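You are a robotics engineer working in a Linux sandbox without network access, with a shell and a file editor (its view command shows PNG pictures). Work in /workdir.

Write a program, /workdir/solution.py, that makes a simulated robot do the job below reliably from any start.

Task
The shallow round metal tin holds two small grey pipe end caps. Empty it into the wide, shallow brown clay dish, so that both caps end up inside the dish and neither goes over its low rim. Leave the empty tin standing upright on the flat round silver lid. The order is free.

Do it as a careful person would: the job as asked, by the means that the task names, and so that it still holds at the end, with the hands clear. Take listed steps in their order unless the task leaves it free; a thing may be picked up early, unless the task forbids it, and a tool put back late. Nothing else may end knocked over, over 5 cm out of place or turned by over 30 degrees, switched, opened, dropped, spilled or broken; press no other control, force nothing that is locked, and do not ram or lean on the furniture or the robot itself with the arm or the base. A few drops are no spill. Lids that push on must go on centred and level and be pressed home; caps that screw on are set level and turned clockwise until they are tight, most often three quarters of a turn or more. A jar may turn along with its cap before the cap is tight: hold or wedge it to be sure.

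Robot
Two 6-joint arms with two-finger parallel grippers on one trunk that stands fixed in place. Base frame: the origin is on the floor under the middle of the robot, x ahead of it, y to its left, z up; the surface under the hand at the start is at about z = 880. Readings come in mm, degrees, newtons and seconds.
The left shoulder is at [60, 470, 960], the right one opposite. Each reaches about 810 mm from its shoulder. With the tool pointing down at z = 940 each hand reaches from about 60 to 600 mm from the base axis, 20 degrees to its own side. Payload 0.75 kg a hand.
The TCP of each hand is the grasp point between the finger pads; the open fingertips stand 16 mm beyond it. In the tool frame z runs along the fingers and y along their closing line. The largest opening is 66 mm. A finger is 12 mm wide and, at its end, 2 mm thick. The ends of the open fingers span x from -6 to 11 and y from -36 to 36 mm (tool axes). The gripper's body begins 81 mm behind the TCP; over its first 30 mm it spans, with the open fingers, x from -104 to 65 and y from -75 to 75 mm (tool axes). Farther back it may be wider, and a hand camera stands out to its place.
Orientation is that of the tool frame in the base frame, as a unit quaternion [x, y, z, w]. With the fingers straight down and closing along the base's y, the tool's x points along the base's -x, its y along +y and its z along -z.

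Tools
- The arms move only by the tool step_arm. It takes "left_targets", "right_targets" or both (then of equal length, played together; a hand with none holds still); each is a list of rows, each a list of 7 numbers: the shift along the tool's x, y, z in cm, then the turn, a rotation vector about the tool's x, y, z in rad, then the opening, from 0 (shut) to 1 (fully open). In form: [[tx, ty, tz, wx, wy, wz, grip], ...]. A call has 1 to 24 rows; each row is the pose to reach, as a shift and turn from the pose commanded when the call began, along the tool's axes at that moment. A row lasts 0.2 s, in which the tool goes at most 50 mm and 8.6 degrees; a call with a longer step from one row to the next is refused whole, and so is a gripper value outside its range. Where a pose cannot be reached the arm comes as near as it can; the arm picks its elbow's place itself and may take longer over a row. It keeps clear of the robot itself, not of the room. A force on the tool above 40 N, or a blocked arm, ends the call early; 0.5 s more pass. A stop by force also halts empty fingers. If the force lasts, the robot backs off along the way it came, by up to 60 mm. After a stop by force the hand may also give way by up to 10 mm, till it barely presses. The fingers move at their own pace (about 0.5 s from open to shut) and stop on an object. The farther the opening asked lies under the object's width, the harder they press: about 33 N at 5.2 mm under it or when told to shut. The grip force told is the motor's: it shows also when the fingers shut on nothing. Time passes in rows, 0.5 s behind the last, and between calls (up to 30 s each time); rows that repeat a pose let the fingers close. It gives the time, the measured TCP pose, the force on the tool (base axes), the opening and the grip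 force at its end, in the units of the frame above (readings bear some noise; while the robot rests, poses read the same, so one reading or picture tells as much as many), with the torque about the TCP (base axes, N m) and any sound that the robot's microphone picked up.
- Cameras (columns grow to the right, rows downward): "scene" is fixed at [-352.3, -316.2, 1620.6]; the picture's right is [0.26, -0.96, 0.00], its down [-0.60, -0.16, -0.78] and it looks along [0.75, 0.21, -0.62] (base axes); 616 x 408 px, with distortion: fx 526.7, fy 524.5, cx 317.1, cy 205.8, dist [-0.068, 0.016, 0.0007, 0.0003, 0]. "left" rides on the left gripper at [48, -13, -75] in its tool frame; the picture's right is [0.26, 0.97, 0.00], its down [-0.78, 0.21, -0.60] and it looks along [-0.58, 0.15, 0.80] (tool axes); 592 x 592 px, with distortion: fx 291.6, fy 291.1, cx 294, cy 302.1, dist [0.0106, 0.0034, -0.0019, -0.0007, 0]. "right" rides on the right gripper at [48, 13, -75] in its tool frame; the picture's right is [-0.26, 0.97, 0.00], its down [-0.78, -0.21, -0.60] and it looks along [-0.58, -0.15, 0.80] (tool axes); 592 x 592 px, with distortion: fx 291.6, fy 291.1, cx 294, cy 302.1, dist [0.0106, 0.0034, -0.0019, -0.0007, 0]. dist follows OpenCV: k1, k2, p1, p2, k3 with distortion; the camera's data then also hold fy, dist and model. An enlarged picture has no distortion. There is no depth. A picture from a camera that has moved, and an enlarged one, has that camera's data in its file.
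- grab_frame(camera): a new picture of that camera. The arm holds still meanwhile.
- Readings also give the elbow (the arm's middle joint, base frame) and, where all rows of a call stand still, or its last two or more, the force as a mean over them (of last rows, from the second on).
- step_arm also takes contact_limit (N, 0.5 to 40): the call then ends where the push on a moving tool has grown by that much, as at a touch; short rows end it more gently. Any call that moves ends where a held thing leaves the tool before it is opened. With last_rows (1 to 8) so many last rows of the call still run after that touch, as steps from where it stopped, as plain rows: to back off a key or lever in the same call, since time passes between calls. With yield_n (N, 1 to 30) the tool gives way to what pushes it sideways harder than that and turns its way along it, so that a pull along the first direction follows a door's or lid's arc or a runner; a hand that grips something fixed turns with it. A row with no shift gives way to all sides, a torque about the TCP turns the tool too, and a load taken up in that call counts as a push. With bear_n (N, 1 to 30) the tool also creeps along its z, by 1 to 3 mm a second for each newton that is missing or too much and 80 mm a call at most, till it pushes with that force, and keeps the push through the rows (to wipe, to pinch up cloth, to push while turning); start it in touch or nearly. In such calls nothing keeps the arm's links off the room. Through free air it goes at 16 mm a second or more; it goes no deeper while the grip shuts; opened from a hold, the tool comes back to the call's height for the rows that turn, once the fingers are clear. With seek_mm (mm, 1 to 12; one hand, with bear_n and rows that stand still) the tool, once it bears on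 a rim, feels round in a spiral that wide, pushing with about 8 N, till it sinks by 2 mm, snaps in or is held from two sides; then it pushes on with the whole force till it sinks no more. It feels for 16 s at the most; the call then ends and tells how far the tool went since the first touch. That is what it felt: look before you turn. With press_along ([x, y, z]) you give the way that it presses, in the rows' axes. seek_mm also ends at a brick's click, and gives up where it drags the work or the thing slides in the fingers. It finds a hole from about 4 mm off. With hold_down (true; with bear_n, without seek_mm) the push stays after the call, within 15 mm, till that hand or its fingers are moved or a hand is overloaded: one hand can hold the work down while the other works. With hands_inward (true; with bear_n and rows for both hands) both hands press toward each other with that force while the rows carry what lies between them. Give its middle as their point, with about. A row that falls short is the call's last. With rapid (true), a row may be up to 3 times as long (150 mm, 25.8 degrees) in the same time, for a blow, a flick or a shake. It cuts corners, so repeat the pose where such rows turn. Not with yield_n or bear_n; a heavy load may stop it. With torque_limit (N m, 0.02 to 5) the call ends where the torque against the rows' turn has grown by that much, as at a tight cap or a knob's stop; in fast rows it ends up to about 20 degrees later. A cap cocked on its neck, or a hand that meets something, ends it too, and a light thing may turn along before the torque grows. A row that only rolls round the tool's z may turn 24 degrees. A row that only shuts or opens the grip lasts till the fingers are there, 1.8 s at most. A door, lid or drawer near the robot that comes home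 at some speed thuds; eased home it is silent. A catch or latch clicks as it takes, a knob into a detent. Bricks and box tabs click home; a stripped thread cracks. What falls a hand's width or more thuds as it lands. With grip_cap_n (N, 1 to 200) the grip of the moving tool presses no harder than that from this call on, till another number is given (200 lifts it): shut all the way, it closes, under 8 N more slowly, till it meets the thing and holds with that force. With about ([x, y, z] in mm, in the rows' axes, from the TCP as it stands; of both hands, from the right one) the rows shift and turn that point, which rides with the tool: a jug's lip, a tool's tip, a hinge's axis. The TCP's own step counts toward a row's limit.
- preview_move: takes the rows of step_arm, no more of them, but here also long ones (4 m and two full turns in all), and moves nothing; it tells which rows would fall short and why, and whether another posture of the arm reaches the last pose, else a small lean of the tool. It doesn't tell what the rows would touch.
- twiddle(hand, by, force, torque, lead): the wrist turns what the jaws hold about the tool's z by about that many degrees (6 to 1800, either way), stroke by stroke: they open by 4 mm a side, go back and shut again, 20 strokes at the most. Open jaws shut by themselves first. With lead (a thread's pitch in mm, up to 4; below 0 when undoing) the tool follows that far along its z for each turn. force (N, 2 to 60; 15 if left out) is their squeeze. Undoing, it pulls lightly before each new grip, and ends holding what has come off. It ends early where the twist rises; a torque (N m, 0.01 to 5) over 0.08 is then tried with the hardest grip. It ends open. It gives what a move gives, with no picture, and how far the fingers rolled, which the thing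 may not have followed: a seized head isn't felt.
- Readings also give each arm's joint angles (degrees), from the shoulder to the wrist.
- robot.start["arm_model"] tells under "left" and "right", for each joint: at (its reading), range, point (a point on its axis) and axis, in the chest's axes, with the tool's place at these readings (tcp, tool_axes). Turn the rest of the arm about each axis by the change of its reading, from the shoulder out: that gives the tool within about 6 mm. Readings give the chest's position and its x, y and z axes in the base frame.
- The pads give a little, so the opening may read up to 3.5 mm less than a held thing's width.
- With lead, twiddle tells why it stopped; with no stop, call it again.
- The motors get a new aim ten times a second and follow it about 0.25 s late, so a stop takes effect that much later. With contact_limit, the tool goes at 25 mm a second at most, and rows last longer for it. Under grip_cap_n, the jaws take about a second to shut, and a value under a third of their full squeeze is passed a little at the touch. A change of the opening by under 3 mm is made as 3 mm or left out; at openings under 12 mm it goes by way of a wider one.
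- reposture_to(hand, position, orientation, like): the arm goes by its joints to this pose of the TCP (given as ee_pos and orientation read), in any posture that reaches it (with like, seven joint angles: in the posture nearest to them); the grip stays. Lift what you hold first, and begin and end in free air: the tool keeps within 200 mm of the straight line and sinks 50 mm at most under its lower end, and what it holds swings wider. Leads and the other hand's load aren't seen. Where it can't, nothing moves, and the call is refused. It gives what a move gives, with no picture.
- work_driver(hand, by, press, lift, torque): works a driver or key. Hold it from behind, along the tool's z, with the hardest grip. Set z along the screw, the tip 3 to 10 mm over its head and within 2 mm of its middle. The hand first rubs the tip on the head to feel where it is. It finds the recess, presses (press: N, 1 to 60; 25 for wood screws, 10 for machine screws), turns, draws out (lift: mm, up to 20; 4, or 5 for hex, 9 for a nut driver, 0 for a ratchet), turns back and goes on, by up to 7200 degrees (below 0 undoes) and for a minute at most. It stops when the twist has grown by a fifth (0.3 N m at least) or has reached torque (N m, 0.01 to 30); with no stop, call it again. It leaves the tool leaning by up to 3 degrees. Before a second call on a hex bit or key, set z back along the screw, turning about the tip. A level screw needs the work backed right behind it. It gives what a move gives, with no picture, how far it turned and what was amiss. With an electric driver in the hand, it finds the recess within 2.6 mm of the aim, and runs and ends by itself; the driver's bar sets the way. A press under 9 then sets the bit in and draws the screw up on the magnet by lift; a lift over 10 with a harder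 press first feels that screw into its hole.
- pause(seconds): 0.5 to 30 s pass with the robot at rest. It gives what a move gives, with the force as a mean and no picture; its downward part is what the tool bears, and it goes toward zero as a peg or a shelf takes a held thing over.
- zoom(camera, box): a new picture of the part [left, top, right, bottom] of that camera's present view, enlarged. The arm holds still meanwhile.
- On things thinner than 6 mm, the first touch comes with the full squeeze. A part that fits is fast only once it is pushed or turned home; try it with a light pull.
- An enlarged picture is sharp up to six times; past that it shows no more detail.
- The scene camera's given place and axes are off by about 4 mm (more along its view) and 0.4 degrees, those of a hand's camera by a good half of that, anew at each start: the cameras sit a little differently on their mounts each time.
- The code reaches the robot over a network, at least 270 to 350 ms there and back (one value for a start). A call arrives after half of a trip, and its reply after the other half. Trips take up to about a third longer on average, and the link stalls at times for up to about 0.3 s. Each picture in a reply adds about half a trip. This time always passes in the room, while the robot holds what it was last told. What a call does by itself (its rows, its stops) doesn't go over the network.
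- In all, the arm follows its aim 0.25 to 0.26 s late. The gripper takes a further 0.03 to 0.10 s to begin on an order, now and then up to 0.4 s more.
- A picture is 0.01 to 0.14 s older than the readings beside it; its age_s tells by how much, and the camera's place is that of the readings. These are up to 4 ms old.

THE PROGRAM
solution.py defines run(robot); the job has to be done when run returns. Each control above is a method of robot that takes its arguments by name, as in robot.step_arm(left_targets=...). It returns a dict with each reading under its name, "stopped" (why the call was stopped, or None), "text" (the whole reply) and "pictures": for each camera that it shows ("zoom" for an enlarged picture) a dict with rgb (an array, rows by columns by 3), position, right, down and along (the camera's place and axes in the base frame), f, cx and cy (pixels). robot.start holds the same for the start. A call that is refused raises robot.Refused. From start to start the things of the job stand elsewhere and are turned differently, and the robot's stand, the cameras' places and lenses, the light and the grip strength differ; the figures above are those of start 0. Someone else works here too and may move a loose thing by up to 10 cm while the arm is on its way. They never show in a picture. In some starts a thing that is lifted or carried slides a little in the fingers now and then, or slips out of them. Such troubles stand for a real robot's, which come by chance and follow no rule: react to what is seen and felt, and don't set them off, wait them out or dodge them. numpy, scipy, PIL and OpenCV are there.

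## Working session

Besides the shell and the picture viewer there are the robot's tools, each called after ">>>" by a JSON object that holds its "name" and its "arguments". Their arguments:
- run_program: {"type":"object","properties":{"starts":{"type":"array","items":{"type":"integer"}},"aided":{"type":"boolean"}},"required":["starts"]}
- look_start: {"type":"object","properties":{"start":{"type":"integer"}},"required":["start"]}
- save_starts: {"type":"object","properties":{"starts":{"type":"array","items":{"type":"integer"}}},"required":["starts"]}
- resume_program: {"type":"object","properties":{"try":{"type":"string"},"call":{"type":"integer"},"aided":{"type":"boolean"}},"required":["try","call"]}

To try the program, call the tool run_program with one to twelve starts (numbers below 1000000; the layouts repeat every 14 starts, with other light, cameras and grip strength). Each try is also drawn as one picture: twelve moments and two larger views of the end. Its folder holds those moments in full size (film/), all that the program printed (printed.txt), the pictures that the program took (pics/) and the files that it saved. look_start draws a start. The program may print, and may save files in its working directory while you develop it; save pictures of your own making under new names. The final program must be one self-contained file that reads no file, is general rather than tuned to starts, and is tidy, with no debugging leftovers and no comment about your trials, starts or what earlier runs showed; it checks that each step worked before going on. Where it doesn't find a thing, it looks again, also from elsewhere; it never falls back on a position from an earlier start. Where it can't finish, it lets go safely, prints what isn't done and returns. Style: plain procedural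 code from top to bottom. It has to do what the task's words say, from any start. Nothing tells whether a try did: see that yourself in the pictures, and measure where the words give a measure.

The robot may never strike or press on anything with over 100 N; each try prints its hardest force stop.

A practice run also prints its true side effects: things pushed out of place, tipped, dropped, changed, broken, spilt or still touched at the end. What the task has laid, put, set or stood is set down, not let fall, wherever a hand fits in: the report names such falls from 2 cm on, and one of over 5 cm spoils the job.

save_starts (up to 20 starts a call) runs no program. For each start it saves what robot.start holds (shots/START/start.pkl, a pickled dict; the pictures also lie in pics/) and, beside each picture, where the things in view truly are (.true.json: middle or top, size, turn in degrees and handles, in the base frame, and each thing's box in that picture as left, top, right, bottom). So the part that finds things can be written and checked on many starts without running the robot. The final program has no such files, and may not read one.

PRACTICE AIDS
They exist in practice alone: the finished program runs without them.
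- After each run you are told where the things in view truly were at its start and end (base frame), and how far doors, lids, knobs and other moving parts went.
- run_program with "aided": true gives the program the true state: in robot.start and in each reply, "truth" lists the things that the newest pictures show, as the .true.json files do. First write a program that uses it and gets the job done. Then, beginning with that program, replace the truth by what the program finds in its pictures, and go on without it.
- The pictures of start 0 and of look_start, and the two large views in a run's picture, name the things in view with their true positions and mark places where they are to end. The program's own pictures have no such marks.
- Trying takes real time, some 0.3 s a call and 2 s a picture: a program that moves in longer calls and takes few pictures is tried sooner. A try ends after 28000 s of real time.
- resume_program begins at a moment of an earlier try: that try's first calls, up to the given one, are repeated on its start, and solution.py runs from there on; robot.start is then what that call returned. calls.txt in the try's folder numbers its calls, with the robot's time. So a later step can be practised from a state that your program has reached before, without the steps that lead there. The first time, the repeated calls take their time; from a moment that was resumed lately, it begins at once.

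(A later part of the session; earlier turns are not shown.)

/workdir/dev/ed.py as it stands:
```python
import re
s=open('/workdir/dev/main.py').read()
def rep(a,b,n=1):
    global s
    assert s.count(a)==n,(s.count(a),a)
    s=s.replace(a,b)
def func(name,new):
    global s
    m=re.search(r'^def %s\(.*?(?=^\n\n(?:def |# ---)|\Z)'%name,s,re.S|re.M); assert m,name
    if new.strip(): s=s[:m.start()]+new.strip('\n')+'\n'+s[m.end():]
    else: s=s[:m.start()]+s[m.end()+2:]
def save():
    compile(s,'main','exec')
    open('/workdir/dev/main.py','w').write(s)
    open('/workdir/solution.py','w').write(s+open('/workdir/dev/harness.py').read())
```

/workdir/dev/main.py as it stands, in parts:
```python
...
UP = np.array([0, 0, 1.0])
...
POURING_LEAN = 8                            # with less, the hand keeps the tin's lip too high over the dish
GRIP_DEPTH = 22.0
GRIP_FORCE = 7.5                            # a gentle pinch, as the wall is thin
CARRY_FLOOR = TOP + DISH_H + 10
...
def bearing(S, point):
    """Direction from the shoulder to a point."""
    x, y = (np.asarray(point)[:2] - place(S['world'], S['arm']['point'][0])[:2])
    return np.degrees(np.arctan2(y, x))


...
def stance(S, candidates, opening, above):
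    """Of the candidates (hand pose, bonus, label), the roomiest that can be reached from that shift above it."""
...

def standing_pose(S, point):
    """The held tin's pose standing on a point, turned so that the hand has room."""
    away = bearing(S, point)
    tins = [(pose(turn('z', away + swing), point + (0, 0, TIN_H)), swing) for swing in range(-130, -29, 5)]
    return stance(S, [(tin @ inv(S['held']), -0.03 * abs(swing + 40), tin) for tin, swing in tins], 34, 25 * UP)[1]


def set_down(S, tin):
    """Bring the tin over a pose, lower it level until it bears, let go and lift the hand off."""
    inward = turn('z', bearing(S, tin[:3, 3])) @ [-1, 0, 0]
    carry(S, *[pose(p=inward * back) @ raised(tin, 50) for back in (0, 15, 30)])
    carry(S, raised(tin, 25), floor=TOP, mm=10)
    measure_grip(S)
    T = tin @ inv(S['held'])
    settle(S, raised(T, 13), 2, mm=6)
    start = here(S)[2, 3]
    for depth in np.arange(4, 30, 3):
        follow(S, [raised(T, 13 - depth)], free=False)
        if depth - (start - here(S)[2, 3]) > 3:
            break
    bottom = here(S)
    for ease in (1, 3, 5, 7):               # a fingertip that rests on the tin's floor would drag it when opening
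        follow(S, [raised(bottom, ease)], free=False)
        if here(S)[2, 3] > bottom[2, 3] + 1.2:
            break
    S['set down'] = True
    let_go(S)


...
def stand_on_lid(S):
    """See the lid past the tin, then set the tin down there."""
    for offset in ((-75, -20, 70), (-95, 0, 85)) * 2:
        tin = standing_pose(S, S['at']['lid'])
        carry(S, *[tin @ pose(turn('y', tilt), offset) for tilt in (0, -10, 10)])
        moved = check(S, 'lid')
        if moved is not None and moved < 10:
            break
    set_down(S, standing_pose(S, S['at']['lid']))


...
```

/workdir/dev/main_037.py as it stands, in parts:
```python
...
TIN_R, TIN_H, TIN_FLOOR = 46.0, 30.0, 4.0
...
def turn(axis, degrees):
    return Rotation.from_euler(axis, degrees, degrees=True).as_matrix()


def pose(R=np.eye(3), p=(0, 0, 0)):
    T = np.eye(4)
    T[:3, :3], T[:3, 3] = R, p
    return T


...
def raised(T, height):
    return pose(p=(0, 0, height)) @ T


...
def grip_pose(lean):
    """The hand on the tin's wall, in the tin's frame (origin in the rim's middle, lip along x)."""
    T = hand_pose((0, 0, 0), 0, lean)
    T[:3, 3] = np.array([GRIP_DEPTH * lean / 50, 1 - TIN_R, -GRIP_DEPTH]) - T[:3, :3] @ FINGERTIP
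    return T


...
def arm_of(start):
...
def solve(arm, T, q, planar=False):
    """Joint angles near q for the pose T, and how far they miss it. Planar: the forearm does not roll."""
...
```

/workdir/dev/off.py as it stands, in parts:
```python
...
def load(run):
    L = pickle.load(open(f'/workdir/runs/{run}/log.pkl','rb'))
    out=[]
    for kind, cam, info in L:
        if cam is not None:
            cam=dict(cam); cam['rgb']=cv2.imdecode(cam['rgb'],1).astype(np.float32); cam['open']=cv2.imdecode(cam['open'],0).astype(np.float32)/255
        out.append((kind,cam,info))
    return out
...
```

>>> {"name": "run_program", "arguments": {"starts": [100,101,102,103,104,105,106,107,108,109,110,111], "aided": false}}

```text
start 100: the program ran to its end; ended at 400 s after 183 calls; force stops 0; side effects: none; picture: runs/038_start100/film.png
truly, at the start (base frame, mm): pipe end cap middle [560.0, -150.0, 893.0], turned -90.0 degrees; clay dish middle [560.0, -310.0, 898.0], turned -90.0 degrees; pipe end cap middle [560.0, -190.0, 893.0], turned -90.0 degrees; pad tin middle [560.0, -170.0, 895.0], turned -90.0 degrees; tin lid middle [543.0, -66.0, 882.0], turned -8.0 degrees; forty millimetre deck screw middle [418.0, -361.0, 883.0], turned -60.0 degrees; duct tape middle [436.0, -7.0, 905.0], turned -90.0 degrees; forty millimetre deck screw middle [466.0, -343.0, 883.0], turned -20.0 degrees; motor oil can middle [555.0, -515.0, 1047.0], turned -94.0 degrees; forty millimetre deck screw middle [412.0, -85.0, 883.0], turned -72.0 degrees; forty millimetre deck screw middle [455.0, -80.0, 883.0], turned -5.0 degrees; drip emitter middle [596.0, 69.0, 890.0], turned -90.0 degrees; pole clamp middle [653.0, -55.0, 1059.0], turned -90.0 degrees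; rusty nipple middle [659.0, -204.0, 894.0], turned -102.0 degrees; coffee maker stop button middle [771.0, -230.0, 1112.0], slid to -0.0 (shut 0.0, open 4.0); black hose middle [738.0, -346.0, 913.0]
truly, at the end (base frame, mm): pipe end cap middle [533.0, -317.0, 893.0], turned 39.0 degrees; clay dish middle [560.0, -310.0, 898.0], turned -90.0 degrees; pipe end cap middle [537.0, -291.0, 893.0], turned 72.0 degrees; pad tin middle [543.0, -63.0, 899.0], turned 12.0 degrees; tin lid middle [543.0, -66.0, 882.0], turned -8.0 degrees; forty millimetre deck screw middle [412.0, -84.0, 883.0], turned -71.0 degrees; forty millimetre deck screw middle [418.0, -361.0, 883.0], turned -60.0 degrees; forty millimetre deck screw middle [455.0, -80.0, 883.0], turned -4.0 degrees; forty millimetre deck screw middle [466.0, -343.0, 883.0], turned -20.0 degrees; duct tape middle [436.0, -7.0, 905.0], turned -90.0 degrees; pole clamp middle [653.0, -55.0, 1059.0], turned -90.0 degrees; rusty nipple middle [659.0, -204.0, 894.0], turned -102.0 degrees; motor oil can middle [555.0, -515.0, 1047.0], turned -94.0 degrees; corroded flat bar middle [721.0, -190.0, 912.0], turned -102.0 degrees; drip emitter middle [596.0, 69.0, 890.0], turned -90.0 degrees
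truly, parts that move: coffee maker stop button slides from 0 (shut) to 4 (open) mm: -0 at the start, -0 to -0 on the way, -0 at the end; brew button slides from 0 (shut) to 4 (open) mm: -0 at the start, -0 to -0 on the way, -0 at the end
Setback: the tin has turned in the fingers
Setback: there is no way to reach it
Setback: there is no way to reach it
Setback: there is no way to reach it
Setback: there is no way to reach it
Setback: there is no way to reach it

start 101: the program ran to its end; ended at 146 s after 60 calls; force stops 0; side effects: none; picture: runs/038_start101/film.png
truly, at the start (base frame, mm): pipe end cap middle [480.0, -142.0, 893.0], turned -98.0 degrees; clay dish middle [510.0, -310.0, 898.0], turned -90.0 degrees; pipe end cap middle [474.0, -182.0, 893.0], turned -98.0 degrees; pad tin middle [477.0, -162.0, 895.0], turned -98.0 degrees; tin lid middle [475.0, -66.0, 882.0], turned -90.0 degrees; forty millimetre deck screw middle [368.0, -361.0, 883.0], turned -60.0 degrees; forty millimetre deck screw middle [416.0, -343.0, 883.0], turned -20.0 degrees; motor oil can middle [505.0, -515.0, 1047.0], turned -94.0 degrees; forty millimetre deck screw middle [362.0, -85.0, 883.0], turned -72.0 degrees; forty millimetre deck screw middle [405.0, -80.0, 883.0], turned -5.0 degrees; duct tape middle [386.0, -7.0, 905.0], turned -90.0 degrees; pole clamp middle [603.0, -55.0, 1059.0], turned -90.0 degrees; rusty nipple middle [609.0, -204.0, 894.0], turned -102.0 degrees; coffee maker stop button middle [721.0, -230.0, 1112.0], slid to -0.0 (shut 0.0, open 4.0); tap spout middle [682.0, 569.0, 976.0], turned to -40.0 degrees (shut -60.0, open 60.0); brew button middle [723.0, -190.0, 1112.0], slid to -0.0 (shut 0.0, open 4.0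)
truly, at the end (base frame, mm): pipe end cap middle [480.0, -314.0, 893.0], turned 33.0 degrees; clay dish middle [510.0, -310.0, 898.0], turned -90.0 degrees; pipe end cap middle [508.0, -290.0, 893.0], turned 71.0 degrees; pad tin middle [475.0, -64.0, 899.0], turned 5.0 degrees; forty millimetre deck screw middle [368.0, -361.0, 883.0], turned -60.0 degrees; forty millimetre deck screw middle [405.0, -80.0, 883.0], turned -5.0 degrees; forty millimetre deck screw middle [416.0, -343.0, 883.0], turned -20.0 degrees; duct tape middle [386.0, -7.0, 905.0], turned -90.0 degrees; pole clamp middle [603.0, -55.0, 1059.0], turned -90.0 degrees; rusty nipple middle [609.0, -204.0, 894.0], turned -102.0 degrees; motor oil can middle [505.0, -515.0, 1047.0], turned -94.0 degrees; corroded flat bar middle [671.0, -190.0, 912.0], turned -102.0 degrees; old pipe middle [664.0, -188.0, 892.0], turned -89.0 degrees; drip emitter middle [546.0, 69.0, 890.0], turned -90.0 degrees; brew button middle [723.0, -190.0, 1112.0], slid to -0.0 (shut 0.0, open 4.0); tap spout middle [682.0, 569.0, 976.0], turned to -40.0 degrees (shut -60.0, open 60.0)
truly, parts that move: coffee maker stop button slides from 0 (shut) to 4 (open) mm: -0 at the start, -0 to -0 on the way, -0 at the end; tap spout turns from -60 (shut) to 60 (open) degrees: -40 at the start, -40 to -40 on the way, -40 at the end; brew button slides from 0 (shut) to 4 (open) mm: -0 at the start, -0 to -0 on the way, -0 at the end; coffee pad drawer slides from 0 (shut) to 95 (open) mm: 0 at the start, 0 to 0 on the way, 0 at the end

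start 102: the program ran to its end; ended at 131 s after 55 calls; force stops 0; side effects: none; picture: runs/038_start102/film.png
truly, at the start (base frame, mm): pipe end cap middle [460.0, -150.0, 893.0], turned -90.0 degrees; clay dish middle [460.0, -310.0, 898.0], turned -90.0 degrees; pipe end cap middle [460.0, -190.0, 893.0], turned -90.0 degrees; pad tin middle [460.0, -170.0, 895.0], turned -90.0 degrees; tin lid middle [447.0, -48.0, 882.0], turned -166.0 degrees; forty millimetre deck screw middle [318.0, -361.0, 883.0], turned -60.0 degrees; forty millimetre deck screw middle [366.0, -343.0, 883.0], turned -20.0 degrees; motor oil can middle [455.0, -515.0, 1047.0], turned -94.0 degrees; forty millimetre deck screw middle [312.0, -85.0, 883.0], turned -72.0 degrees; forty millimetre deck screw middle [355.0, -80.0, 883.0], turned -5.0 degrees; rusty nipple middle [559.0, -204.0, 894.0], turned -102.0 degrees; coffee maker stop button middle [671.0, -230.0, 1112.0], slid to -0.0 (shut 0.0, open 4.0); pole clamp middle [553.0, -55.0, 1059.0], turned -90.0 degrees; tap spout middle [632.0, 569.0, 976.0], turned to -40.0 degrees (shut -60.0, open 60.0); brew button middle [673.0, -190.0, 1112.0], slid to -0.0 (shut 0.0, open 4.0); duct tape middle [336.0, -7.0, 905.0], turned -90.0 degrees
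truly, at the end (base frame, mm): pipe end cap middle [428.0, -335.0, 895.0], turned 143.0 degrees; clay dish middle [460.0, -310.0, 898.0], turned -90.0 degrees; pipe end cap middle [467.0, -352.0, 895.0], turned 166.0 degrees; pad tin middle [449.0, -45.0, 899.0], turned 20.0 degrees; forty millimetre deck screw middle [312.0, -85.0, 883.0], turned -72.0 degrees; forty millimetre deck screw middle [366.0, -343.0, 883.0], turned -20.0 degrees; forty millimetre deck screw middle [318.0, -361.0, 883.0], turned -60.0 degrees; duct tape middle [336.0, -7.0, 905.0], turned -90.0 degrees; pole clamp middle [553.0, -55.0, 1059.0], turned -90.0 degrees; rusty nipple middle [559.0, -204.0, 894.0], turned -102.0 degrees; motor oil can middle [455.0, -515.0, 1047.0], turned -94.0 degrees; corroded flat bar middle [621.0, -190.0, 912.0], turned -102.0 degrees; old pipe middle [614.0, -188.0, 892.0], turned -89.0 degrees; coffee maker stop button middle [671.0, -230.0, 1112.0], slid to -0.0 (shut 0.0, open 4.0); brew button middle [673.0, -190.0, 1112.0], slid to -0.0 (shut 0.0, open 4.0); tap spout middle [632.0, 569.0, 976.0], turned to -40.0 degrees (shut -60.0, open 60.0)
truly, parts that move: coffee maker stop button slides from 0 (shut) to 4 (open) mm: -0 at the start, -0 to -0 on the way, -0 at the end; tap spout turns from -60 (shut) to 60 (open) degrees: -40 at the start, -40 to -40 on the way, -40 at the end; brew button slides from 0 (shut) to 4 (open) mm: -0 at the start, -0 to -0 on the way, -0 at the end

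start 103: the program ran to its end; ended at 139 s after 61 calls; force stops 0; side effects: none; picture: runs/038_start103/film.png
truly, at the start (base frame, mm): pipe end cap middle [460.0, -200.0, 893.0], turned -90.0 degrees; clay dish middle [460.0, -360.0, 898.0], turned -90.0 degrees; pipe end cap middle [460.0, -240.0, 893.0], turned -90.0 degrees; pad tin middle [460.0, -220.0, 895.0], turned -90.0 degrees; tin lid middle [439.0, -61.0, 882.0], turned 180.0 degrees; motor oil can middle [455.0, -565.0, 1047.0], turned -94.0 degrees; forty millimetre deck screw middle [366.0, -393.0, 883.0], turned -20.0 degrees; forty millimetre deck screw middle [318.0, -411.0, 883.0], turned -60.0 degrees; tap spout middle [632.0, 519.0, 976.0], turned to -40.0 degrees (shut -60.0, open 60.0); rusty nipple middle [559.0, -254.0, 894.0], turned -102.0 degrees; forty millimetre deck screw middle [312.0, -135.0, 883.0], turned -72.0 degrees; coffee maker stop button middle [671.0, -280.0, 1112.0], slid to -0.0 (shut 0.0, open 4.0); black hose middle [638.0, -395.0, 913.0]; tap lever middle [726.0, 422.0, 998.0], turned to -0.0 degrees (shut 0.0, open 30.0); sprinkler base middle [640.0, -443.0, 931.0], turned -90.0 degrees; brew button middle [673.0, -240.0, 1112.0], slid to -0.0 (shut 0.0, open 4.0)
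truly, at the end (base frame, mm): pipe end cap middle [426.0, -327.0, 896.0], turned -145.0 degrees; clay dish middle [460.0, -360.0, 898.0], turned -90.0 degrees; pipe end cap middle [416.0, -386.0, 895.0], turned 25.0 degrees; pad tin middle [437.0, -58.0, 899.0], turned 13.0 degrees; forty millimetre deck screw middle [312.0, -135.0, 883.0], turned -72.0 degrees; forty millimetre deck screw middle [355.0, -130.0, 883.0], turned -5.0 degrees; forty millimetre deck screw middle [366.0, -393.0, 883.0], turned -20.0 degrees; forty millimetre deck screw middle [318.0, -411.0, 883.0], turned -60.0 degrees; duct tape middle [336.0, -57.0, 905.0], turned -90.0 degrees; tap spout middle [632.0, 519.0, 976.0], turned to -40.0 degrees (shut -60.0, open 60.0); pole clamp middle [553.0, -105.0, 1059.0], turned -90.0 degrees; rusty nipple middle [559.0, -254.0, 894.0], turned -102.0 degrees; tap lever middle [726.0, 422.0, 998.0], turned to -0.0 degrees (shut 0.0, open 30.0); motor oil can middle [455.0, -565.0, 1047.0], turned -94.0 degrees; corroded flat bar middle [621.0, -240.0, 912.0], turned -102.0 degrees; old pipe middle [614.0, -238.0, 892.0], turned -89.0 degrees
truly, parts that move: tap spout turns from -60 (shut) to 60 (open) degrees: -40 at the start, -40 to -40 on the way, -40 at the end; coffee maker stop button slides from 0 (shut) to 4 (open) mm: -0 at the start, -0 to -0 on the way, -0 at the end; tap lever turns from 0 (shut) to 30 (open) degrees: -0 at the start, -0 to -0 on the way, -0 at the end; brew button slides from 0 (shut) to 4 (open) mm: -0 at the start, -0 to -0 on the way, -0 at the end

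start 104: the program ran to its end; ended at 139 s after 60 calls; force stops 0; side effects: none; picture: runs/038_start104/film.png
truly, at the start (base frame, mm): pipe end cap middle [339.0, -200.0, 893.0], turned -92.0 degrees; clay dish middle [410.0, -360.0, 898.0], turned -90.0 degrees; pipe end cap middle [337.0, -240.0, 893.0], turned -92.0 degrees; pad tin middle [338.0, -220.0, 895.0], turned -92.0 degrees; tin lid middle [375.0, -116.0, 882.0], turned -90.0 degrees; tap spout middle [582.0, 519.0, 976.0], turned to -40.0 degrees (shut -60.0, open 60.0); forty millimetre deck screw middle [316.0, -393.0, 883.0], turned -20.0 degrees; forty millimetre deck screw middle [268.0, -411.0, 883.0], turned -60.0 degrees; forty millimetre deck screw middle [262.0, -135.0, 883.0], turned -72.0 degrees; forty millimetre deck screw middle [305.0, -130.0, 883.0], turned -5.0 degrees; motor oil can middle [405.0, -565.0, 1047.0], turned -94.0 degrees; tap lever middle [676.0, 422.0, 998.0], turned to -0.0 degrees (shut 0.0, open 30.0); rusty nipple middle [509.0, -254.0, 894.0], turned -102.0 degrees; pole clamp middle [503.0, -105.0, 1059.0], turned -90.0 degrees; duct tape middle [286.0, -57.0, 905.0], turned -90.0 degrees; coffee maker stop button middle [621.0, -280.0, 1112.0], slid to -0.0 (shut 0.0, open 4.0)
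truly, at the end (base frame, mm): pipe end cap middle [365.0, -383.0, 895.0], turned -63.0 degrees; clay dish middle [410.0, -360.0, 898.0], turned -90.0 degrees; pipe end cap middle [374.0, -348.0, 893.0], turned 30.0 degrees; pad tin middle [374.0, -119.0, 899.0], turned -33.0 degrees; tap spout middle [582.0, 519.0, 976.0], turned to -40.0 degrees (shut -60.0, open 60.0); forty millimetre deck screw middle [262.0, -135.0, 883.0], turned -72.0 degrees; forty millimetre deck screw middle [305.0, -130.0, 883.0], turned -5.0 degrees; forty millimetre deck screw middle [316.0, -393.0, 883.0], turned -20.0 degrees; forty millimetre deck screw middle [268.0, -411.0, 883.0], turned -60.0 degrees; pole clamp middle [503.0, -105.0, 1059.0], turned -90.0 degrees; duct tape middle [286.0, -57.0, 905.0], turned -90.0 degrees; rusty nipple middle [509.0, -254.0, 894.0], turned -102.0 degrees; tap lever middle [676.0, 422.0, 998.0], turned to -0.0 degrees (shut 0.0, open 30.0); corroded flat bar middle [571.0, -240.0, 912.0], turned -102.0 degrees; coffee maker stop button middle [621.0, -280.0, 1112.0], slid to -0.0 (shut 0.0, open 4.0); old pipe middle [564.0, -238.0, 892.0], turned -89.0 degrees
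truly, parts that move: tap spout turns from -60 (shut) to 60 (open) degrees: -40 at the start, -40 to -40 on the way, -40 at the end; tap lever turns from 0 (shut) to 30 (open) degrees: -0 at the start, -0 to -0 on the way, -0 at the end; coffee maker stop button slides from 0 (shut) to 4 (open) mm: -0 at the start, -0 to -0 on the way, -0 at the end; brew button slides from 0 (shut) to 4 (open) mm: -0 at the start, -0 to -0 on the way, -0 at the end

start 105: the program ran to its end; ended at 131 s after 55 calls; force stops 0; side effects: none; picture: runs/038_start105/film.png
truly, at the start (base frame, mm): pipe end cap middle [460.0, -150.0, 893.0], turned -90.0 degrees; clay dish middle [460.0, -310.0, 898.0], turned -90.0 degrees; pipe end cap middle [460.0, -190.0, 893.0], turned -90.0 degrees; pad tin middle [460.0, -170.0, 895.0], turned -90.0 degrees; tin lid middle [448.0, -40.0, 882.0], turned -91.0 degrees; forty millimetre deck screw middle [366.0, -343.0, 883.0], turned -20.0 degrees; forty millimetre deck screw middle [318.0, -361.0, 883.0], turned -60.0 degrees; motor oil can middle [455.0, -515.0, 1047.0], turned -94.0 degrees; tap spout middle [632.0, 569.0, 976.0], turned to -40.0 degrees (shut -60.0, open 60.0); rusty nipple middle [559.0, -204.0, 894.0], turned -102.0 degrees; coffee maker stop button middle [671.0, -230.0, 1112.0], slid to -0.0 (shut 0.0, open 4.0); forty millimetre deck screw middle [355.0, -80.0, 883.0], turned -5.0 degrees; pole clamp middle [553.0, -55.0, 1059.0], turned -90.0 degrees; brew button middle [673.0, -190.0, 1112.0], slid to -0.0 (shut 0.0, open 4.0); black hose middle [638.0, -346.0, 913.0]; corroded flat bar middle [621.0, -190.0, 912.0], turned -102.0 degrees
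truly, at the end (base frame, mm): pipe end cap middle [429.0, -298.0, 893.0], turned -55.0 degrees; clay dish middle [460.0, -310.0, 898.0], turned -90.0 degrees; pipe end cap middle [434.0, -324.0, 893.0], turned -7.0 degrees; pad tin middle [448.0, -31.0, 899.0], turned 28.0 degrees; tin lid middle [448.0, -40.0, 882.0], turned -91.0 degrees; forty millimetre deck screw middle [312.0, -85.0, 883.0], turned -72.0 degrees; forty millimetre deck screw middle [355.0, -80.0, 883.0], turned -5.0 degrees; forty millimetre deck screw middle [366.0, -343.0, 883.0], turned -20.0 degrees; forty millimetre deck screw middle [318.0, -361.0, 883.0], turned -60.0 degrees; duct tape middle [336.0, -7.0, 905.0], turned -90.0 degrees; tap spout middle [632.0, 569.0, 976.0], turned to -40.0 degrees (shut -60.0, open 60.0); pole clamp middle [553.0, -55.0, 1059.0], turned -90.0 degrees; rusty nipple middle [559.0, -204.0, 894.0], turned -102.0 degrees; tap lever middle [726.0, 472.0, 998.0], turned to -0.0 degrees (shut 0.0, open 30.0); motor oil can middle [455.0, -515.0, 1047.0], turned -94.0 degrees; corroded flat bar middle [621.0, -190.0, 912.0], turned -102.0 degrees
truly, parts that move: tap spout turns from -60 (shut) to 60 (open) degrees: -40 at the start, -40 to -40 on the way, -40 at the end; coffee maker stop button slides from 0 (shut) to 4 (open) mm: -0 at the start, -0 to -0 on the way, -0 at the end; brew button slides from 0 (shut) to 4 (open) mm: -0 at the start, -0 to -0 on the way, -0 at the end; tap lever turns from 0 (shut) to 30 (open) degrees: -0 at the start, -0 to -0 on the way, -0 at the end

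start 106: the program ran to its end; ended at 132 s after 56 calls; force stops 0; side effects: none; picture: runs/038_start106/film.png
truly, at the start (base frame, mm): pipe end cap middle [460.0, -150.0, 893.0], turned -90.0 degrees; clay dish middle [460.0, -310.0, 898.0], turned -90.0 degrees; pipe end cap middle [460.0, -190.0, 893.0], turned -90.0 degrees; pad tin middle [460.0, -170.0, 895.0], turned -90.0 degrees; tin lid middle [441.0, -9.0, 882.0], turned -179.0 degrees; forty millimetre deck screw middle [366.0, -343.0, 883.0], turned -20.0 degrees; forty millimetre deck screw middle [318.0, -361.0, 883.0], turned -60.0 degrees; tap spout middle [632.0, 569.0, 976.0], turned to -40.0 degrees (shut -60.0, open 60.0); motor oil can middle [455.0, -515.0, 1047.0], turned -94.0 degrees; forty millimetre deck screw middle [312.0, -85.0, 883.0], turned -72.0 degrees; forty millimetre deck screw middle [355.0, -80.0, 883.0], turned -5.0 degrees; pole clamp middle [553.0, -55.0, 1059.0], turned -90.0 degrees; rusty nipple middle [559.0, -204.0, 894.0], turned -102.0 degrees; duct tape middle [336.0, -7.0, 905.0], turned -90.0 degrees; tap lever middle [726.0, 472.0, 998.0], turned to -0.0 degrees (shut 0.0, open 30.0); coffee maker stop button middle [671.0, -230.0, 1112.0], slid to -0.0 (shut 0.0, open 4.0)
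truly, at the end (base frame, mm): pipe end cap middle [423.0, -343.0, 893.0], turned -13.0 degrees; clay dish middle [460.0, -310.0, 898.0], turned -90.0 degrees; pipe end cap middle [436.0, -293.0, 893.0], turned 50.0 degrees; pad tin middle [439.0, -8.0, 899.0], turned 23.0 degrees; forty millimetre deck screw middle [312.0, -85.0, 883.0], turned -72.0 degrees; forty millimetre deck screw middle [366.0, -343.0, 883.0], turned -20.0 degrees; forty millimetre deck screw middle [318.0, -361.0, 883.0], turned -60.0 degrees; duct tape middle [336.0, -7.0, 905.0], turned -90.0 degrees; tap spout middle [632.0, 569.0, 976.0], turned to -40.0 degrees (shut -60.0, open 60.0); pole clamp middle [553.0, -55.0, 1059.0], turned -90.0 degrees; rusty nipple middle [559.0, -204.0, 894.0], turned -102.0 degrees; tap lever middle [726.0, 472.0, 998.0], turned to -0.0 degrees (shut 0.0, open 30.0); motor oil can middle [455.0, -515.0, 1047.0], turned -94.0 degrees; corroded flat bar middle [621.0, -190.0, 912.0], turned -102.0 degrees; old pipe middle [614.0, -188.0, 892.0], turned -89.0 degrees; brew button middle [673.0, -190.0, 1112.0], slid to -0.0 (shut 0.0, open 4.0)
truly, parts that move: tap spout turns from -60 (shut) to 60 (open) degrees: -40 at the start, -40 to -40 on the way, -40 at the end; tap lever turns from 0 (shut) to 30 (open) degrees: -0 at the start, -0 to -0 on the way, -0 at the end; coffee maker stop button slides from 0 (shut) to 4 (open) mm: -0 at the start, -0 to -0 on the way, -0 at the end; brew button slides from 0 (shut) to 4 (open) mm: -0 at the start, -0 to -0 on the way, -0 at the end

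start 107: the program ran to its end; ended at 130 s after 55 calls; force stops 0; side effects: none; picture: runs/038_start107/film.png
truly, at the start (base frame, mm): pipe end cap middle [482.0, -142.0, 893.0], turned -79.0 degrees; clay dish middle [510.0, -310.0, 898.0], turned -90.0 degrees; pipe end cap middle [490.0, -182.0, 893.0], turned -79.0 degrees; pad tin middle [486.0, -162.0, 895.0], turned -79.0 degrees; tin lid middle [494.0, -37.0, 882.0], turned 172.0 degrees; forty millimetre deck screw middle [368.0, -361.0, 883.0], turned -60.0 degrees; forty millimetre deck screw middle [416.0, -343.0, 883.0], turned -20.0 degrees; forty millimetre deck screw middle [362.0, -85.0, 883.0], turned -72.0 degrees; forty millimetre deck screw middle [405.0, -80.0, 883.0], turned -5.0 degrees; motor oil can middle [505.0, -515.0, 1047.0], turned -94.0 degrees; tap spout middle [682.0, 569.0, 976.0], turned to -40.0 degrees (shut -60.0, open 60.0); duct tape middle [386.0, -7.0, 905.0], turned -90.0 degrees; rusty nipple middle [609.0, -204.0, 894.0], turned -102.0 degrees; pole clamp middle [603.0, -55.0, 1059.0], turned -90.0 degrees; tap lever middle [776.0, 472.0, 998.0], turned to -0.0 degrees (shut 0.0, open 30.0); coffee maker stop button middle [721.0, -230.0, 1112.0], slid to -0.0 (shut 0.0, open 4.0)
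truly, at the end (base frame, mm): pipe end cap middle [467.0, -335.0, 895.0], turned 120.0 degrees; clay dish middle [510.0, -310.0, 898.0], turned -90.0 degrees; pipe end cap middle [461.0, -313.0, 895.0], turned -32.0 degrees; pad tin middle [495.0, -34.0, 899.0], turned -19.0 degrees; forty millimetre deck screw middle [362.0, -85.0, 883.0], turned -72.0 degrees; forty millimetre deck screw middle [368.0, -361.0, 883.0], turned -60.0 degrees; forty millimetre deck screw middle [416.0, -343.0, 883.0], turned -20.0 degrees; duct tape middle [386.0, -7.0, 905.0], turned -90.0 degrees; tap spout middle [682.0, 569.0, 976.0], turned to -40.0 degrees (shut -60.0, open 60.0); pole clamp middle [603.0, -55.0, 1059.0], turned -90.0 degrees; rusty nipple middle [609.0, -204.0, 894.0], turned -102.0 degrees; motor oil can middle [505.0, -515.0, 1047.0], turned -94.0 degrees; tap lever middle [776.0, 472.0, 998.0], turned to -0.0 degrees (shut 0.0, open 30.0); corroded flat bar middle [671.0, -190.0, 912.0], turned -102.0 degrees; old pipe middle [664.0, -188.0, 892.0], turned -89.0 degrees; drip emitter middle [546.0, 69.0, 890.0], turned -90.0 degrees
truly, parts that move: tap spout turns from -60 (shut) to 60 (open) degrees: -40 at the start, -40 to -40 on the way, -40 at the end; tap lever turns from 0 (shut) to 30 (open) degrees: -0 at the start, -0 to -0 on the way, -0 at the end; coffee maker stop button slides from 0 (shut) to 4 (open) mm: -0 at the start, -0 to -0 on the way, -0 at the end; brew button slides from 0 (shut) to 4 (open) mm: -0 at the start, -0 to -0 on the way, -0 at the end

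start 108: the program ran to its end; ended at 140 s after 62 calls; force stops 0; side effects: none; picture: runs/038_start108/film.png
truly, at the start (base frame, mm): pipe end cap middle [460.0, -150.0, 893.0], turned -90.0 degrees; clay dish middle [460.0, -310.0, 898.0], turned -90.0 degrees; pipe end cap middle [460.0, -190.0, 893.0], turned -90.0 degrees; pad tin middle [460.0, -170.0, 895.0], turned -90.0 degrees; tin lid middle [452.0, -45.0, 882.0], turned -179.0 degrees; duct tape middle [336.0, -7.0, 905.0], turned -90.0 degrees; forty millimetre deck screw middle [312.0, -85.0, 883.0], turned -72.0 degrees; forty millimetre deck screw middle [355.0, -80.0, 883.0], turned -5.0 degrees; forty millimetre deck screw middle [366.0, -343.0, 883.0], turned -20.0 degrees; forty millimetre deck screw middle [318.0, -361.0, 883.0], turned -60.0 degrees; pole clamp middle [553.0, -55.0, 1059.0], turned -90.0 degrees; drip emitter middle [496.0, 69.0, 890.0], turned -90.0 degrees; motor oil can middle [455.0, -515.0, 1047.0], turned -94.0 degrees; rusty nipple middle [559.0, -204.0, 894.0], turned -102.0 degrees; coffee maker stop button middle [671.0, -230.0, 1112.0], slid to -0.0 (shut 0.0, open 4.0); brew button middle [673.0, -190.0, 1112.0], slid to -0.0 (shut 0.0, open 4.0)
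truly, at the end (base frame, mm): pipe end cap middle [410.0, -319.0, 895.0], turned 91.0 degrees; clay dish middle [460.0, -310.0, 898.0], turned -90.0 degrees; pipe end cap middle [425.0, -292.0, 893.0], turned 44.0 degrees; pad tin middle [449.0, -47.0, 899.0], turned 21.0 degrees; tin lid middle [452.0, -45.0, 882.0], turned -179.0 degrees; forty millimetre deck screw middle [312.0, -85.0, 883.0], turned -72.0 degrees; forty millimetre deck screw middle [355.0, -80.0, 883.0], turned -5.0 degrees; forty millimetre deck screw middle [318.0, -361.0, 883.0], turned -60.0 degrees; forty millimetre deck screw middle [366.0, -343.0, 883.0], turned -20.0 degrees; duct tape middle [336.0, -7.0, 905.0], turned -90.0 degrees; pole clamp middle [553.0, -55.0, 1059.0], turned -90.0 degrees; rusty nipple middle [559.0, -204.0, 894.0], turned -102.0 degrees; motor oil can middle [455.0, -515.0, 1047.0], turned -94.0 degrees; corroded flat bar middle [621.0, -190.0, 912.0], turned -102.0 degrees; old pipe middle [614.0, -188.0, 892.0], turned -89.0 degrees; coffee maker stop button middle [671.0, -230.0, 1112.0], slid to -0.0 (shut 0.0, open 4.0)
truly, parts that move: coffee maker stop button slides from 0 (shut) to 4 (open) mm: -0 at the start, -0 to -0 on the way, -0 at the end; brew button slides from 0 (shut) to 4 (open) mm: -0 at the start, -0 to -0 on the way, -0 at the end

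start 109: the program ran to its end; ended at 138 s after 59 calls; force stops 0; side effects: none; picture: runs/038_start109/film.png
truly, at the start (base frame, mm): pipe end cap middle [460.0, -200.0, 893.0], turned -90.0 degrees; clay dish middle [460.0, -360.0, 898.0], turned -90.0 degrees; pipe end cap middle [460.0, -240.0, 893.0], turned -90.0 degrees; pad tin middle [460.0, -220.0, 895.0], turned -90.0 degrees; tin lid middle [448.0, -68.0, 882.0], turned -93.0 degrees; forty millimetre deck screw middle [318.0, -411.0, 883.0], turned -60.0 degrees; forty millimetre deck screw middle [366.0, -393.0, 883.0], turned -20.0 degrees; tap spout middle [632.0, 519.0, 976.0], turned to -40.0 degrees (shut -60.0, open 60.0); motor oil can middle [455.0, -565.0, 1047.0], turned -94.0 degrees; forty millimetre deck screw middle [312.0, -135.0, 883.0], turned -72.0 degrees; forty millimetre deck screw middle [355.0, -130.0, 883.0], turned -5.0 degrees; tap lever middle [726.0, 422.0, 998.0], turned to -0.0 degrees (shut 0.0, open 30.0); rusty nipple middle [559.0, -254.0, 894.0], turned -102.0 degrees; duct tape middle [336.0, -57.0, 905.0], turned -90.0 degrees; pole clamp middle [553.0, -105.0, 1059.0], turned -90.0 degrees; coffee maker stop button middle [671.0, -280.0, 1112.0], slid to -0.0 (shut 0.0, open 4.0)
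truly, at the end (base frame, mm): pipe end cap middle [414.0, -362.0, 896.0], turned -106.0 degrees; clay dish middle [460.0, -360.0, 898.0], turned -90.0 degrees; pipe end cap middle [433.0, -375.0, 893.0], turned 153.0 degrees; pad tin middle [449.0, -67.0, 899.0], turned 19.0 degrees; forty millimetre deck screw middle [312.0, -135.0, 883.0], turned -72.0 degrees; forty millimetre deck screw middle [355.0, -130.0, 883.0], turned -5.0 degrees; forty millimetre deck screw middle [366.0, -393.0, 883.0], turned -20.0 degrees; forty millimetre deck screw middle [318.0, -411.0, 883.0], turned -60.0 degrees; tap spout middle [632.0, 519.0, 976.0], turned to -40.0 degrees (shut -60.0, open 60.0); duct tape middle [336.0, -57.0, 905.0], turned -90.0 degrees; pole clamp middle [553.0, -105.0, 1059.0], turned -90.0 degrees; rusty nipple middle [559.0, -254.0, 894.0], turned -102.0 degrees; tap lever middle [726.0, 422.0, 998.0], turned to -0.0 degrees (shut 0.0, open 30.0); motor oil can middle [455.0, -565.0, 1047.0], turned -94.0 degrees; corroded flat bar middle [621.0, -240.0, 912.0], turned -102.0 degrees; old pipe middle [614.0, -238.0, 892.0], turned -89.0 degrees
truly, parts that move: tap spout turns from -60 (shut) to 60 (open) degrees: -40 at the start, -40 to -40 on the way, -40 at the end; tap lever turns from 0 (shut) to 30 (open) degrees: -0 at the start, -0 to -0 on the way, -0 at the end; coffee maker stop button slides from 0 (shut) to 4 (open) mm: -0 at the start, -0 to -0 on the way, -0 at the end; brew button slides from 0 (shut) to 4 (open) mm: -0 at the start, -0 to -0 on the way, -0 at the end

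start 110: the program ran to its end; ended at 131 s after 56 calls; force stops 0; side effects: none; picture: runs/038_start110/film.png
truly, at the start (base frame, mm): pipe end cap middle [460.0, -150.0, 893.0], turned -90.0 degrees; clay dish middle [460.0, -310.0, 898.0], turned -90.0 degrees; pipe end cap middle [460.0, -190.0, 893.0], turned -90.0 degrees; pad tin middle [460.0, -170.0, 895.0], turned -90.0 degrees; tin lid middle [440.0, -37.0, 882.0], turned 86.0 degrees; motor oil can middle [455.0, -515.0, 1047.0], turned -94.0 degrees; forty millimetre deck screw middle [318.0, -361.0, 883.0], turned -60.0 degrees; forty millimetre deck screw middle [366.0, -343.0, 883.0], turned -20.0 degrees; tap spout middle [632.0, 569.0, 976.0], turned to -40.0 degrees (shut -60.0, open 60.0); tap lever middle [726.0, 472.0, 998.0], turned to -0.0 degrees (shut 0.0, open 30.0); coffee maker stop button middle [671.0, -230.0, 1112.0], slid to -0.0 (shut 0.0, open 4.0); rusty nipple middle [559.0, -204.0, 894.0], turned -102.0 degrees; forty millimetre deck screw middle [312.0, -85.0, 883.0], turned -72.0 degrees; forty millimetre deck screw middle [355.0, -80.0, 883.0], turned -5.0 degrees; brew button middle [673.0, -190.0, 1112.0], slid to -0.0 (shut 0.0, open 4.0); black hose middle [638.0, -345.0, 913.0]
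truly, at the end (base frame, mm): pipe end cap middle [409.0, -309.0, 896.0], turned 109.0 degrees; clay dish middle [460.0, -310.0, 898.0], turned -90.0 degrees; pipe end cap middle [430.0, -345.0, 895.0], turned 45.0 degrees; pad tin middle [443.0, -35.0, 899.0], turned 3.0 degrees; forty millimetre deck screw middle [312.0, -85.0, 883.0], turned -72.0 degrees; forty millimetre deck screw middle [355.0, -80.0, 883.0], turned -5.0 degrees; forty millimetre deck screw middle [366.0, -343.0, 883.0], turned -20.0 degrees; forty millimetre deck screw middle [318.0, -361.0, 883.0], turned -60.0 degrees; duct tape middle [336.0, -7.0, 905.0], turned -90.0 degrees; tap spout middle [632.0, 569.0, 976.0], turned to -40.0 degrees (shut -60.0, open 60.0); pole clamp middle [553.0, -55.0, 1059.0], turned -90.0 degrees; rusty nipple middle [559.0, -204.0, 894.0], turned -102.0 degrees; motor oil can middle [455.0, -515.0, 1047.0], turned -94.0 degrees; tap lever middle [726.0, 472.0, 998.0], turned to -0.0 degrees (shut 0.0, open 30.0); corroded flat bar middle [621.0, -190.0, 912.0], turned -102.0 degrees; old pipe middle [614.0, -188.0, 892.0], turned -89.0 degrees
truly, parts that move: tap spout turns from -60 (shut) to 60 (open) degrees: -40 at the start, -40 to -40 on the way, -40 at the end; tap lever turns from 0 (shut) to 30 (open) degrees: -0 at the start, -0 to -0 on the way, -0 at the end; coffee maker stop button slides from 0 (shut) to 4 (open) mm: -0 at the start, -0 to -0 on the way, -0 at the end; brew button slides from 0 (shut) to 4 (open) mm: -0 at the start, -0 to -0 on the way, -0 at the end; coffee pad drawer slides from 0 (shut) to 95 (open) mm: 0 at the start, 0 to 0 on the way, 0 at the end

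start 111: the program ran to its end; ended at 140 s after 62 calls; force stops 0; side effects: none; picture: runs/038_start111/film.png
truly, at the start (base frame, mm): pipe end cap middle [460.0, -150.0, 893.0], turned -90.0 degrees; clay dish middle [460.0, -310.0, 898.0], turned -90.0 degrees; pipe end cap middle [460.0, -190.0, 893.0], turned -90.0 degrees; pad tin middle [460.0, -170.0, 895.0], turned -90.0 degrees; tin lid middle [441.0, -42.0, 882.0], turned 87.0 degrees; forty millimetre deck screw middle [366.0, -343.0, 883.0], turned -20.0 degrees; forty millimetre deck screw middle [318.0, -361.0, 883.0], turned -60.0 degrees; motor oil can middle [455.0, -515.0, 1047.0], turned -94.0 degrees; tap spout middle [632.0, 569.0, 976.0], turned to -40.0 degrees (shut -60.0, open 60.0); rusty nipple middle [559.0, -204.0, 894.0], turned -102.0 degrees; coffee maker stop button middle [671.0, -230.0, 1112.0], slid to -0.0 (shut 0.0, open 4.0); brew button middle [673.0, -190.0, 1112.0], slid to -0.0 (shut 0.0, open 4.0); forty millimetre deck screw middle [355.0, -80.0, 883.0], turned -5.0 degrees; pole clamp middle [553.0, -55.0, 1059.0], turned -90.0 degrees; forty millimetre deck screw middle [312.0, -85.0, 883.0], turned -72.0 degrees; black hose middle [638.0, -346.0, 913.0]
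truly, at the end (base frame, mm): pipe end cap middle [430.0, -336.0, 895.0], turned 157.0 degrees; clay dish middle [460.0, -310.0, 898.0], turned -90.0 degrees; pipe end cap middle [458.0, -319.0, 895.0], turned -152.0 degrees; pad tin middle [441.0, -41.0, 899.0], turned 21.0 degrees; forty millimetre deck screw middle [312.0, -85.0, 883.0], turned -72.0 degrees; forty millimetre deck screw middle [355.0, -80.0, 883.0], turned -5.0 degrees; forty millimetre deck screw middle [318.0, -361.0, 883.0], turned -60.0 degrees; forty millimetre deck screw middle [366.0, -343.0, 883.0], turned -20.0 degrees; duct tape middle [336.0, -7.0, 905.0], turned -90.0 degrees; tap spout middle [632.0, 569.0, 976.0], turned to -40.0 degrees (shut -60.0, open 60.0); pole clamp middle [553.0, -55.0, 1059.0], turned -90.0 degrees; rusty nipple middle [559.0, -204.0, 894.0], turned -102.0 degrees; tap lever middle [726.0, 472.0, 998.0], turned to -0.0 degrees (shut 0.0, open 30.0); motor oil can middle [455.0, -515.0, 1047.0], turned -94.0 degrees; corroded flat bar middle [621.0, -190.0, 912.0], turned -102.0 degrees; old pipe middle [614.0, -188.0, 892.0], turned -89.0 degrees
truly, parts that move: tap spout turns from -60 (shut) to 60 (open) degrees: -40 at the start, -40 to -40 on the way, -40 at the end; coffee maker stop button slides from 0 (shut) to 4 (open) mm: -0 at the start, -0 to -0 on the way, -0 at the end; brew button slides from 0 (shut) to 4 (open) mm: -0 at the start, -0 to -0 on the way, -0 at the end; tap lever turns from 0 (shut) to 30 (open) degrees: -0 at the start, -0 to -0 on the way, -0 at the end
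```

View /workdir/runs/038_start100/film.png

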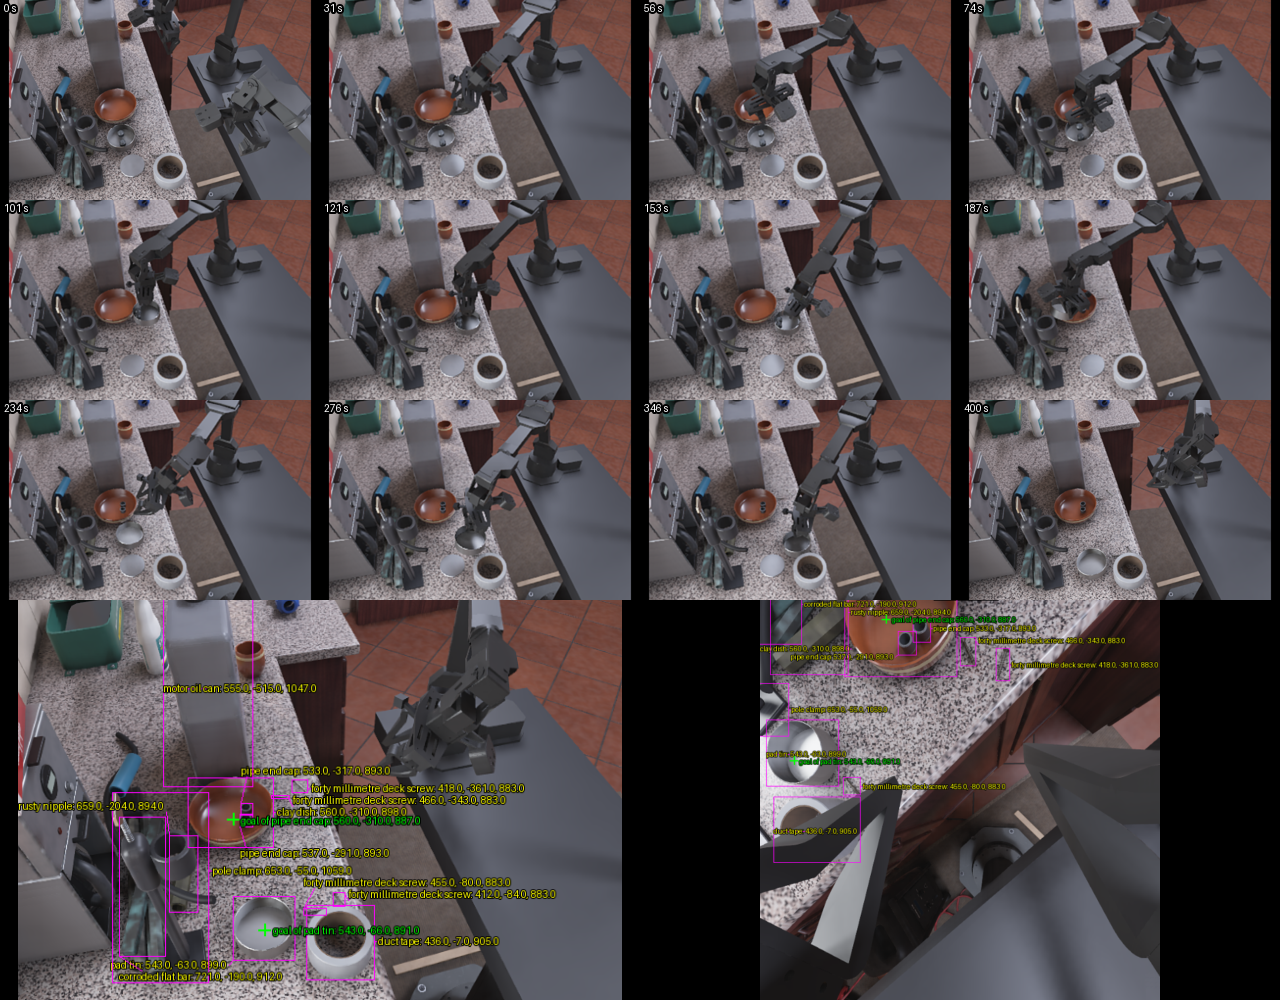

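```bash
cd /workdir; cat > /tmp/r.py <<'E'
import runpy, numpy as np, pickle, glob
m = runpy.run_path('/workdir/dev/main_037.py')
globals().update({k:v for k,v in m.items() if not k.startswith('__')})
f = sorted(glob.glob('/workdir/shots/*/start.pkl'))[0]
st = pickle.load(open(f,'rb'))
arm = arm_of(st)
print(f, arm['range'].tolist())
# elbow angle at the set-down, by in-hand lean and swing
lid = np.array([543,-66,884.]); sh = arm['point'][0]
away = np.degrees(np.arctan2(lid[1]-sh[1], lid[0]-sh[0]))
for above in (25, -8):
  print('above', above, 'swings', list(range(-130,-9,10)))
  for lean in (0,4,8,12,15,20):
    row=[]
    for swing in range(-130,-9,10):
        T = raised(pose(turn('z', away+swing), lid+(0,0,TIN_H)) @ grip_pose(lean), above)
        q0 = np.array([away, 40, 70, 0, 80, 0.]); 
        q0[5] = (away+swing)-away+180 if False else 0
        best=None
        for r in (-150,-100,-50,0,50,100,150):
            q0[5]=r; q,miss = solve(arm,T,q0.copy())
            if best is None or miss<best[1]-0.01: best=(q,miss)
        row.append('%3.0f'%best[0][2] if best[1]<3 else 'x%2.0f'%best[1])
    print(lean, ' '.join(row))
E
python3 /tmp/r.py
```

```text
/workdir/shots/0/start.pkl [[-175.0, 175.0], [-104.0, 70.0], [28.0, 178.0], [-175.0, 175.0], [-105.0, 126.0], [-166.25, 166.25]]
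above 25 swings [-130, -120, -110, -100, -90, -80, -70, -60, -50, -40, -30, -20, -10]
0 x162 x128 x102 x85 x75 x75 x84 x101 x126 x160 x198 x217 x249
4 x228 x175 x132 x100 x75 x59 x53 x57 x71 x94 x123 x159 x195
8 x221 x220 x163 x114 x75 x43 x19 x 6 x 7 x23 x49 x82 x121
12 x215 x214 x202 x128 x75 x26  31  35  36  36  34  30 x44
15 x211 x210 x211 x139 x74 x12  34  39  42  42  42  39 x25
20 x206 x204 x204 x155 x74  30  39  45  49  51  51  50 x23
above -8 swings [-130, -120, -110, -100, -90, -80, -70, -60, -50, -40, -30, -20, -10]
0 x108 x75 x48 x27 x15 x15 x26 x46 x74 x106 x144 x184 x232
4 x164 x118 x79 x45 x16  29  30  29 x10 x38 x71 x109 x150
8 x207 x163 x109 x61 x17  31  35  36  36  34  31 x25 x74
12 x200 x199 x138 x77 x18  34  39  42  43  43  41  38 x26
15 x195 x195 x161 x89 x19  35  41  45  47  48  47  45 x25
20 x190 x189 x189 x107 x21  37  45  50  53  55  55  54 x22
```

```bash
cd /workdir && cat > /tmp/e.py <<'E'
exec(open('/workdir/dev/ed.py').read())
func('standing_pose', '''def standing_pose(S, point, slants=(0,)):
    """The held tin's pose standing on a point, turned so that the hand has room. A slant lengthens the reach."""
    candidates = []
    for slant in slants:
        for swing in range(-130, -29, 5):
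            tin = pose(turn('z', bearing(S, point) + swing) @ turn('y', -slant), point) @ pose(p=TIN_H * UP)
            candidates.append((tin @ inv(S['held']), -0.03 * abs(swing + 40) - 5 * slant, tin))
    return stance(S, candidates, 34, 25 * UP)[1]
''')
rep("""        tin = standing_pose(S, S['at']['lid'])
""","""        tin = standing_pose(S, S['at']['lid'], SLANTS)
""")
rep("""    set_down(S, standing_pose(S, S['at']['lid']))
""","""    set_down(S, standing_pose(S, S['at']['lid'], SLANTS))
""")
rep("""GRIP_DEPTH = 22.0
""","""SLANTS = 0, 4, 8                            # at which the empty tin may touch down; the pinch lets it level out
GRIP_DEPTH = 22.0
""")
rep("lower it level until it bears", "lower it until it bears")
save()
E
python3 /tmp/e.py; diff dev/main_037.py dev/main.py
```

```text
27a28
> SLANTS = 0, 4, 8                            # at which the empty tin may touch down; the pinch lets it level out
926,930c927,934
< def standing_pose(S, point):
<     """The held tin's pose standing on a point, turned so that the hand has room."""
<     away = bearing(S, point)
<     tins = [(pose(turn('z', away + swing), point + (0, 0, TIN_H)), swing) for swing in range(-130, -29, 5)]
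<     return stance(S, [(tin @ inv(S['held']), -0.03 * abs(swing + 40), tin) for tin, swing in tins], 34, 25 * UP)[1]
---
> def standing_pose(S, point, slants=(0,)):
>     """The held tin's pose standing on a point, turned so that the hand has room. A slant lengthens the reach."""
>     candidates = []
>     for slant in slants:
>         for swing in range(-130, -29, 5):
>             tin = pose(turn('z', bearing(S, point) + swing) @ turn('y', -slant), point) @ pose(p=TIN_H * UP)
>             candidates.append((tin @ inv(S['held']), -0.03 * abs(swing + 40) - 5 * slant, tin))
>     return stance(S, candidates, 34, 25 * UP)[1]
934c938
<     """Bring the tin over a pose, lower it level until it bears, let go and lift the hand off."""
---
>     """Bring the tin over a pose, lower it until it bears, let go and lift the hand off."""
967c971
<         tin = standing_pose(S, S['at']['lid'])
---
>         tin = standing_pose(S, S['at']['lid'], SLANTS)
972c976
<     set_down(S, standing_pose(S, S['at']['lid']))
---
>     set_down(S, standing_pose(S, S['at']['lid'], SLANTS))
```

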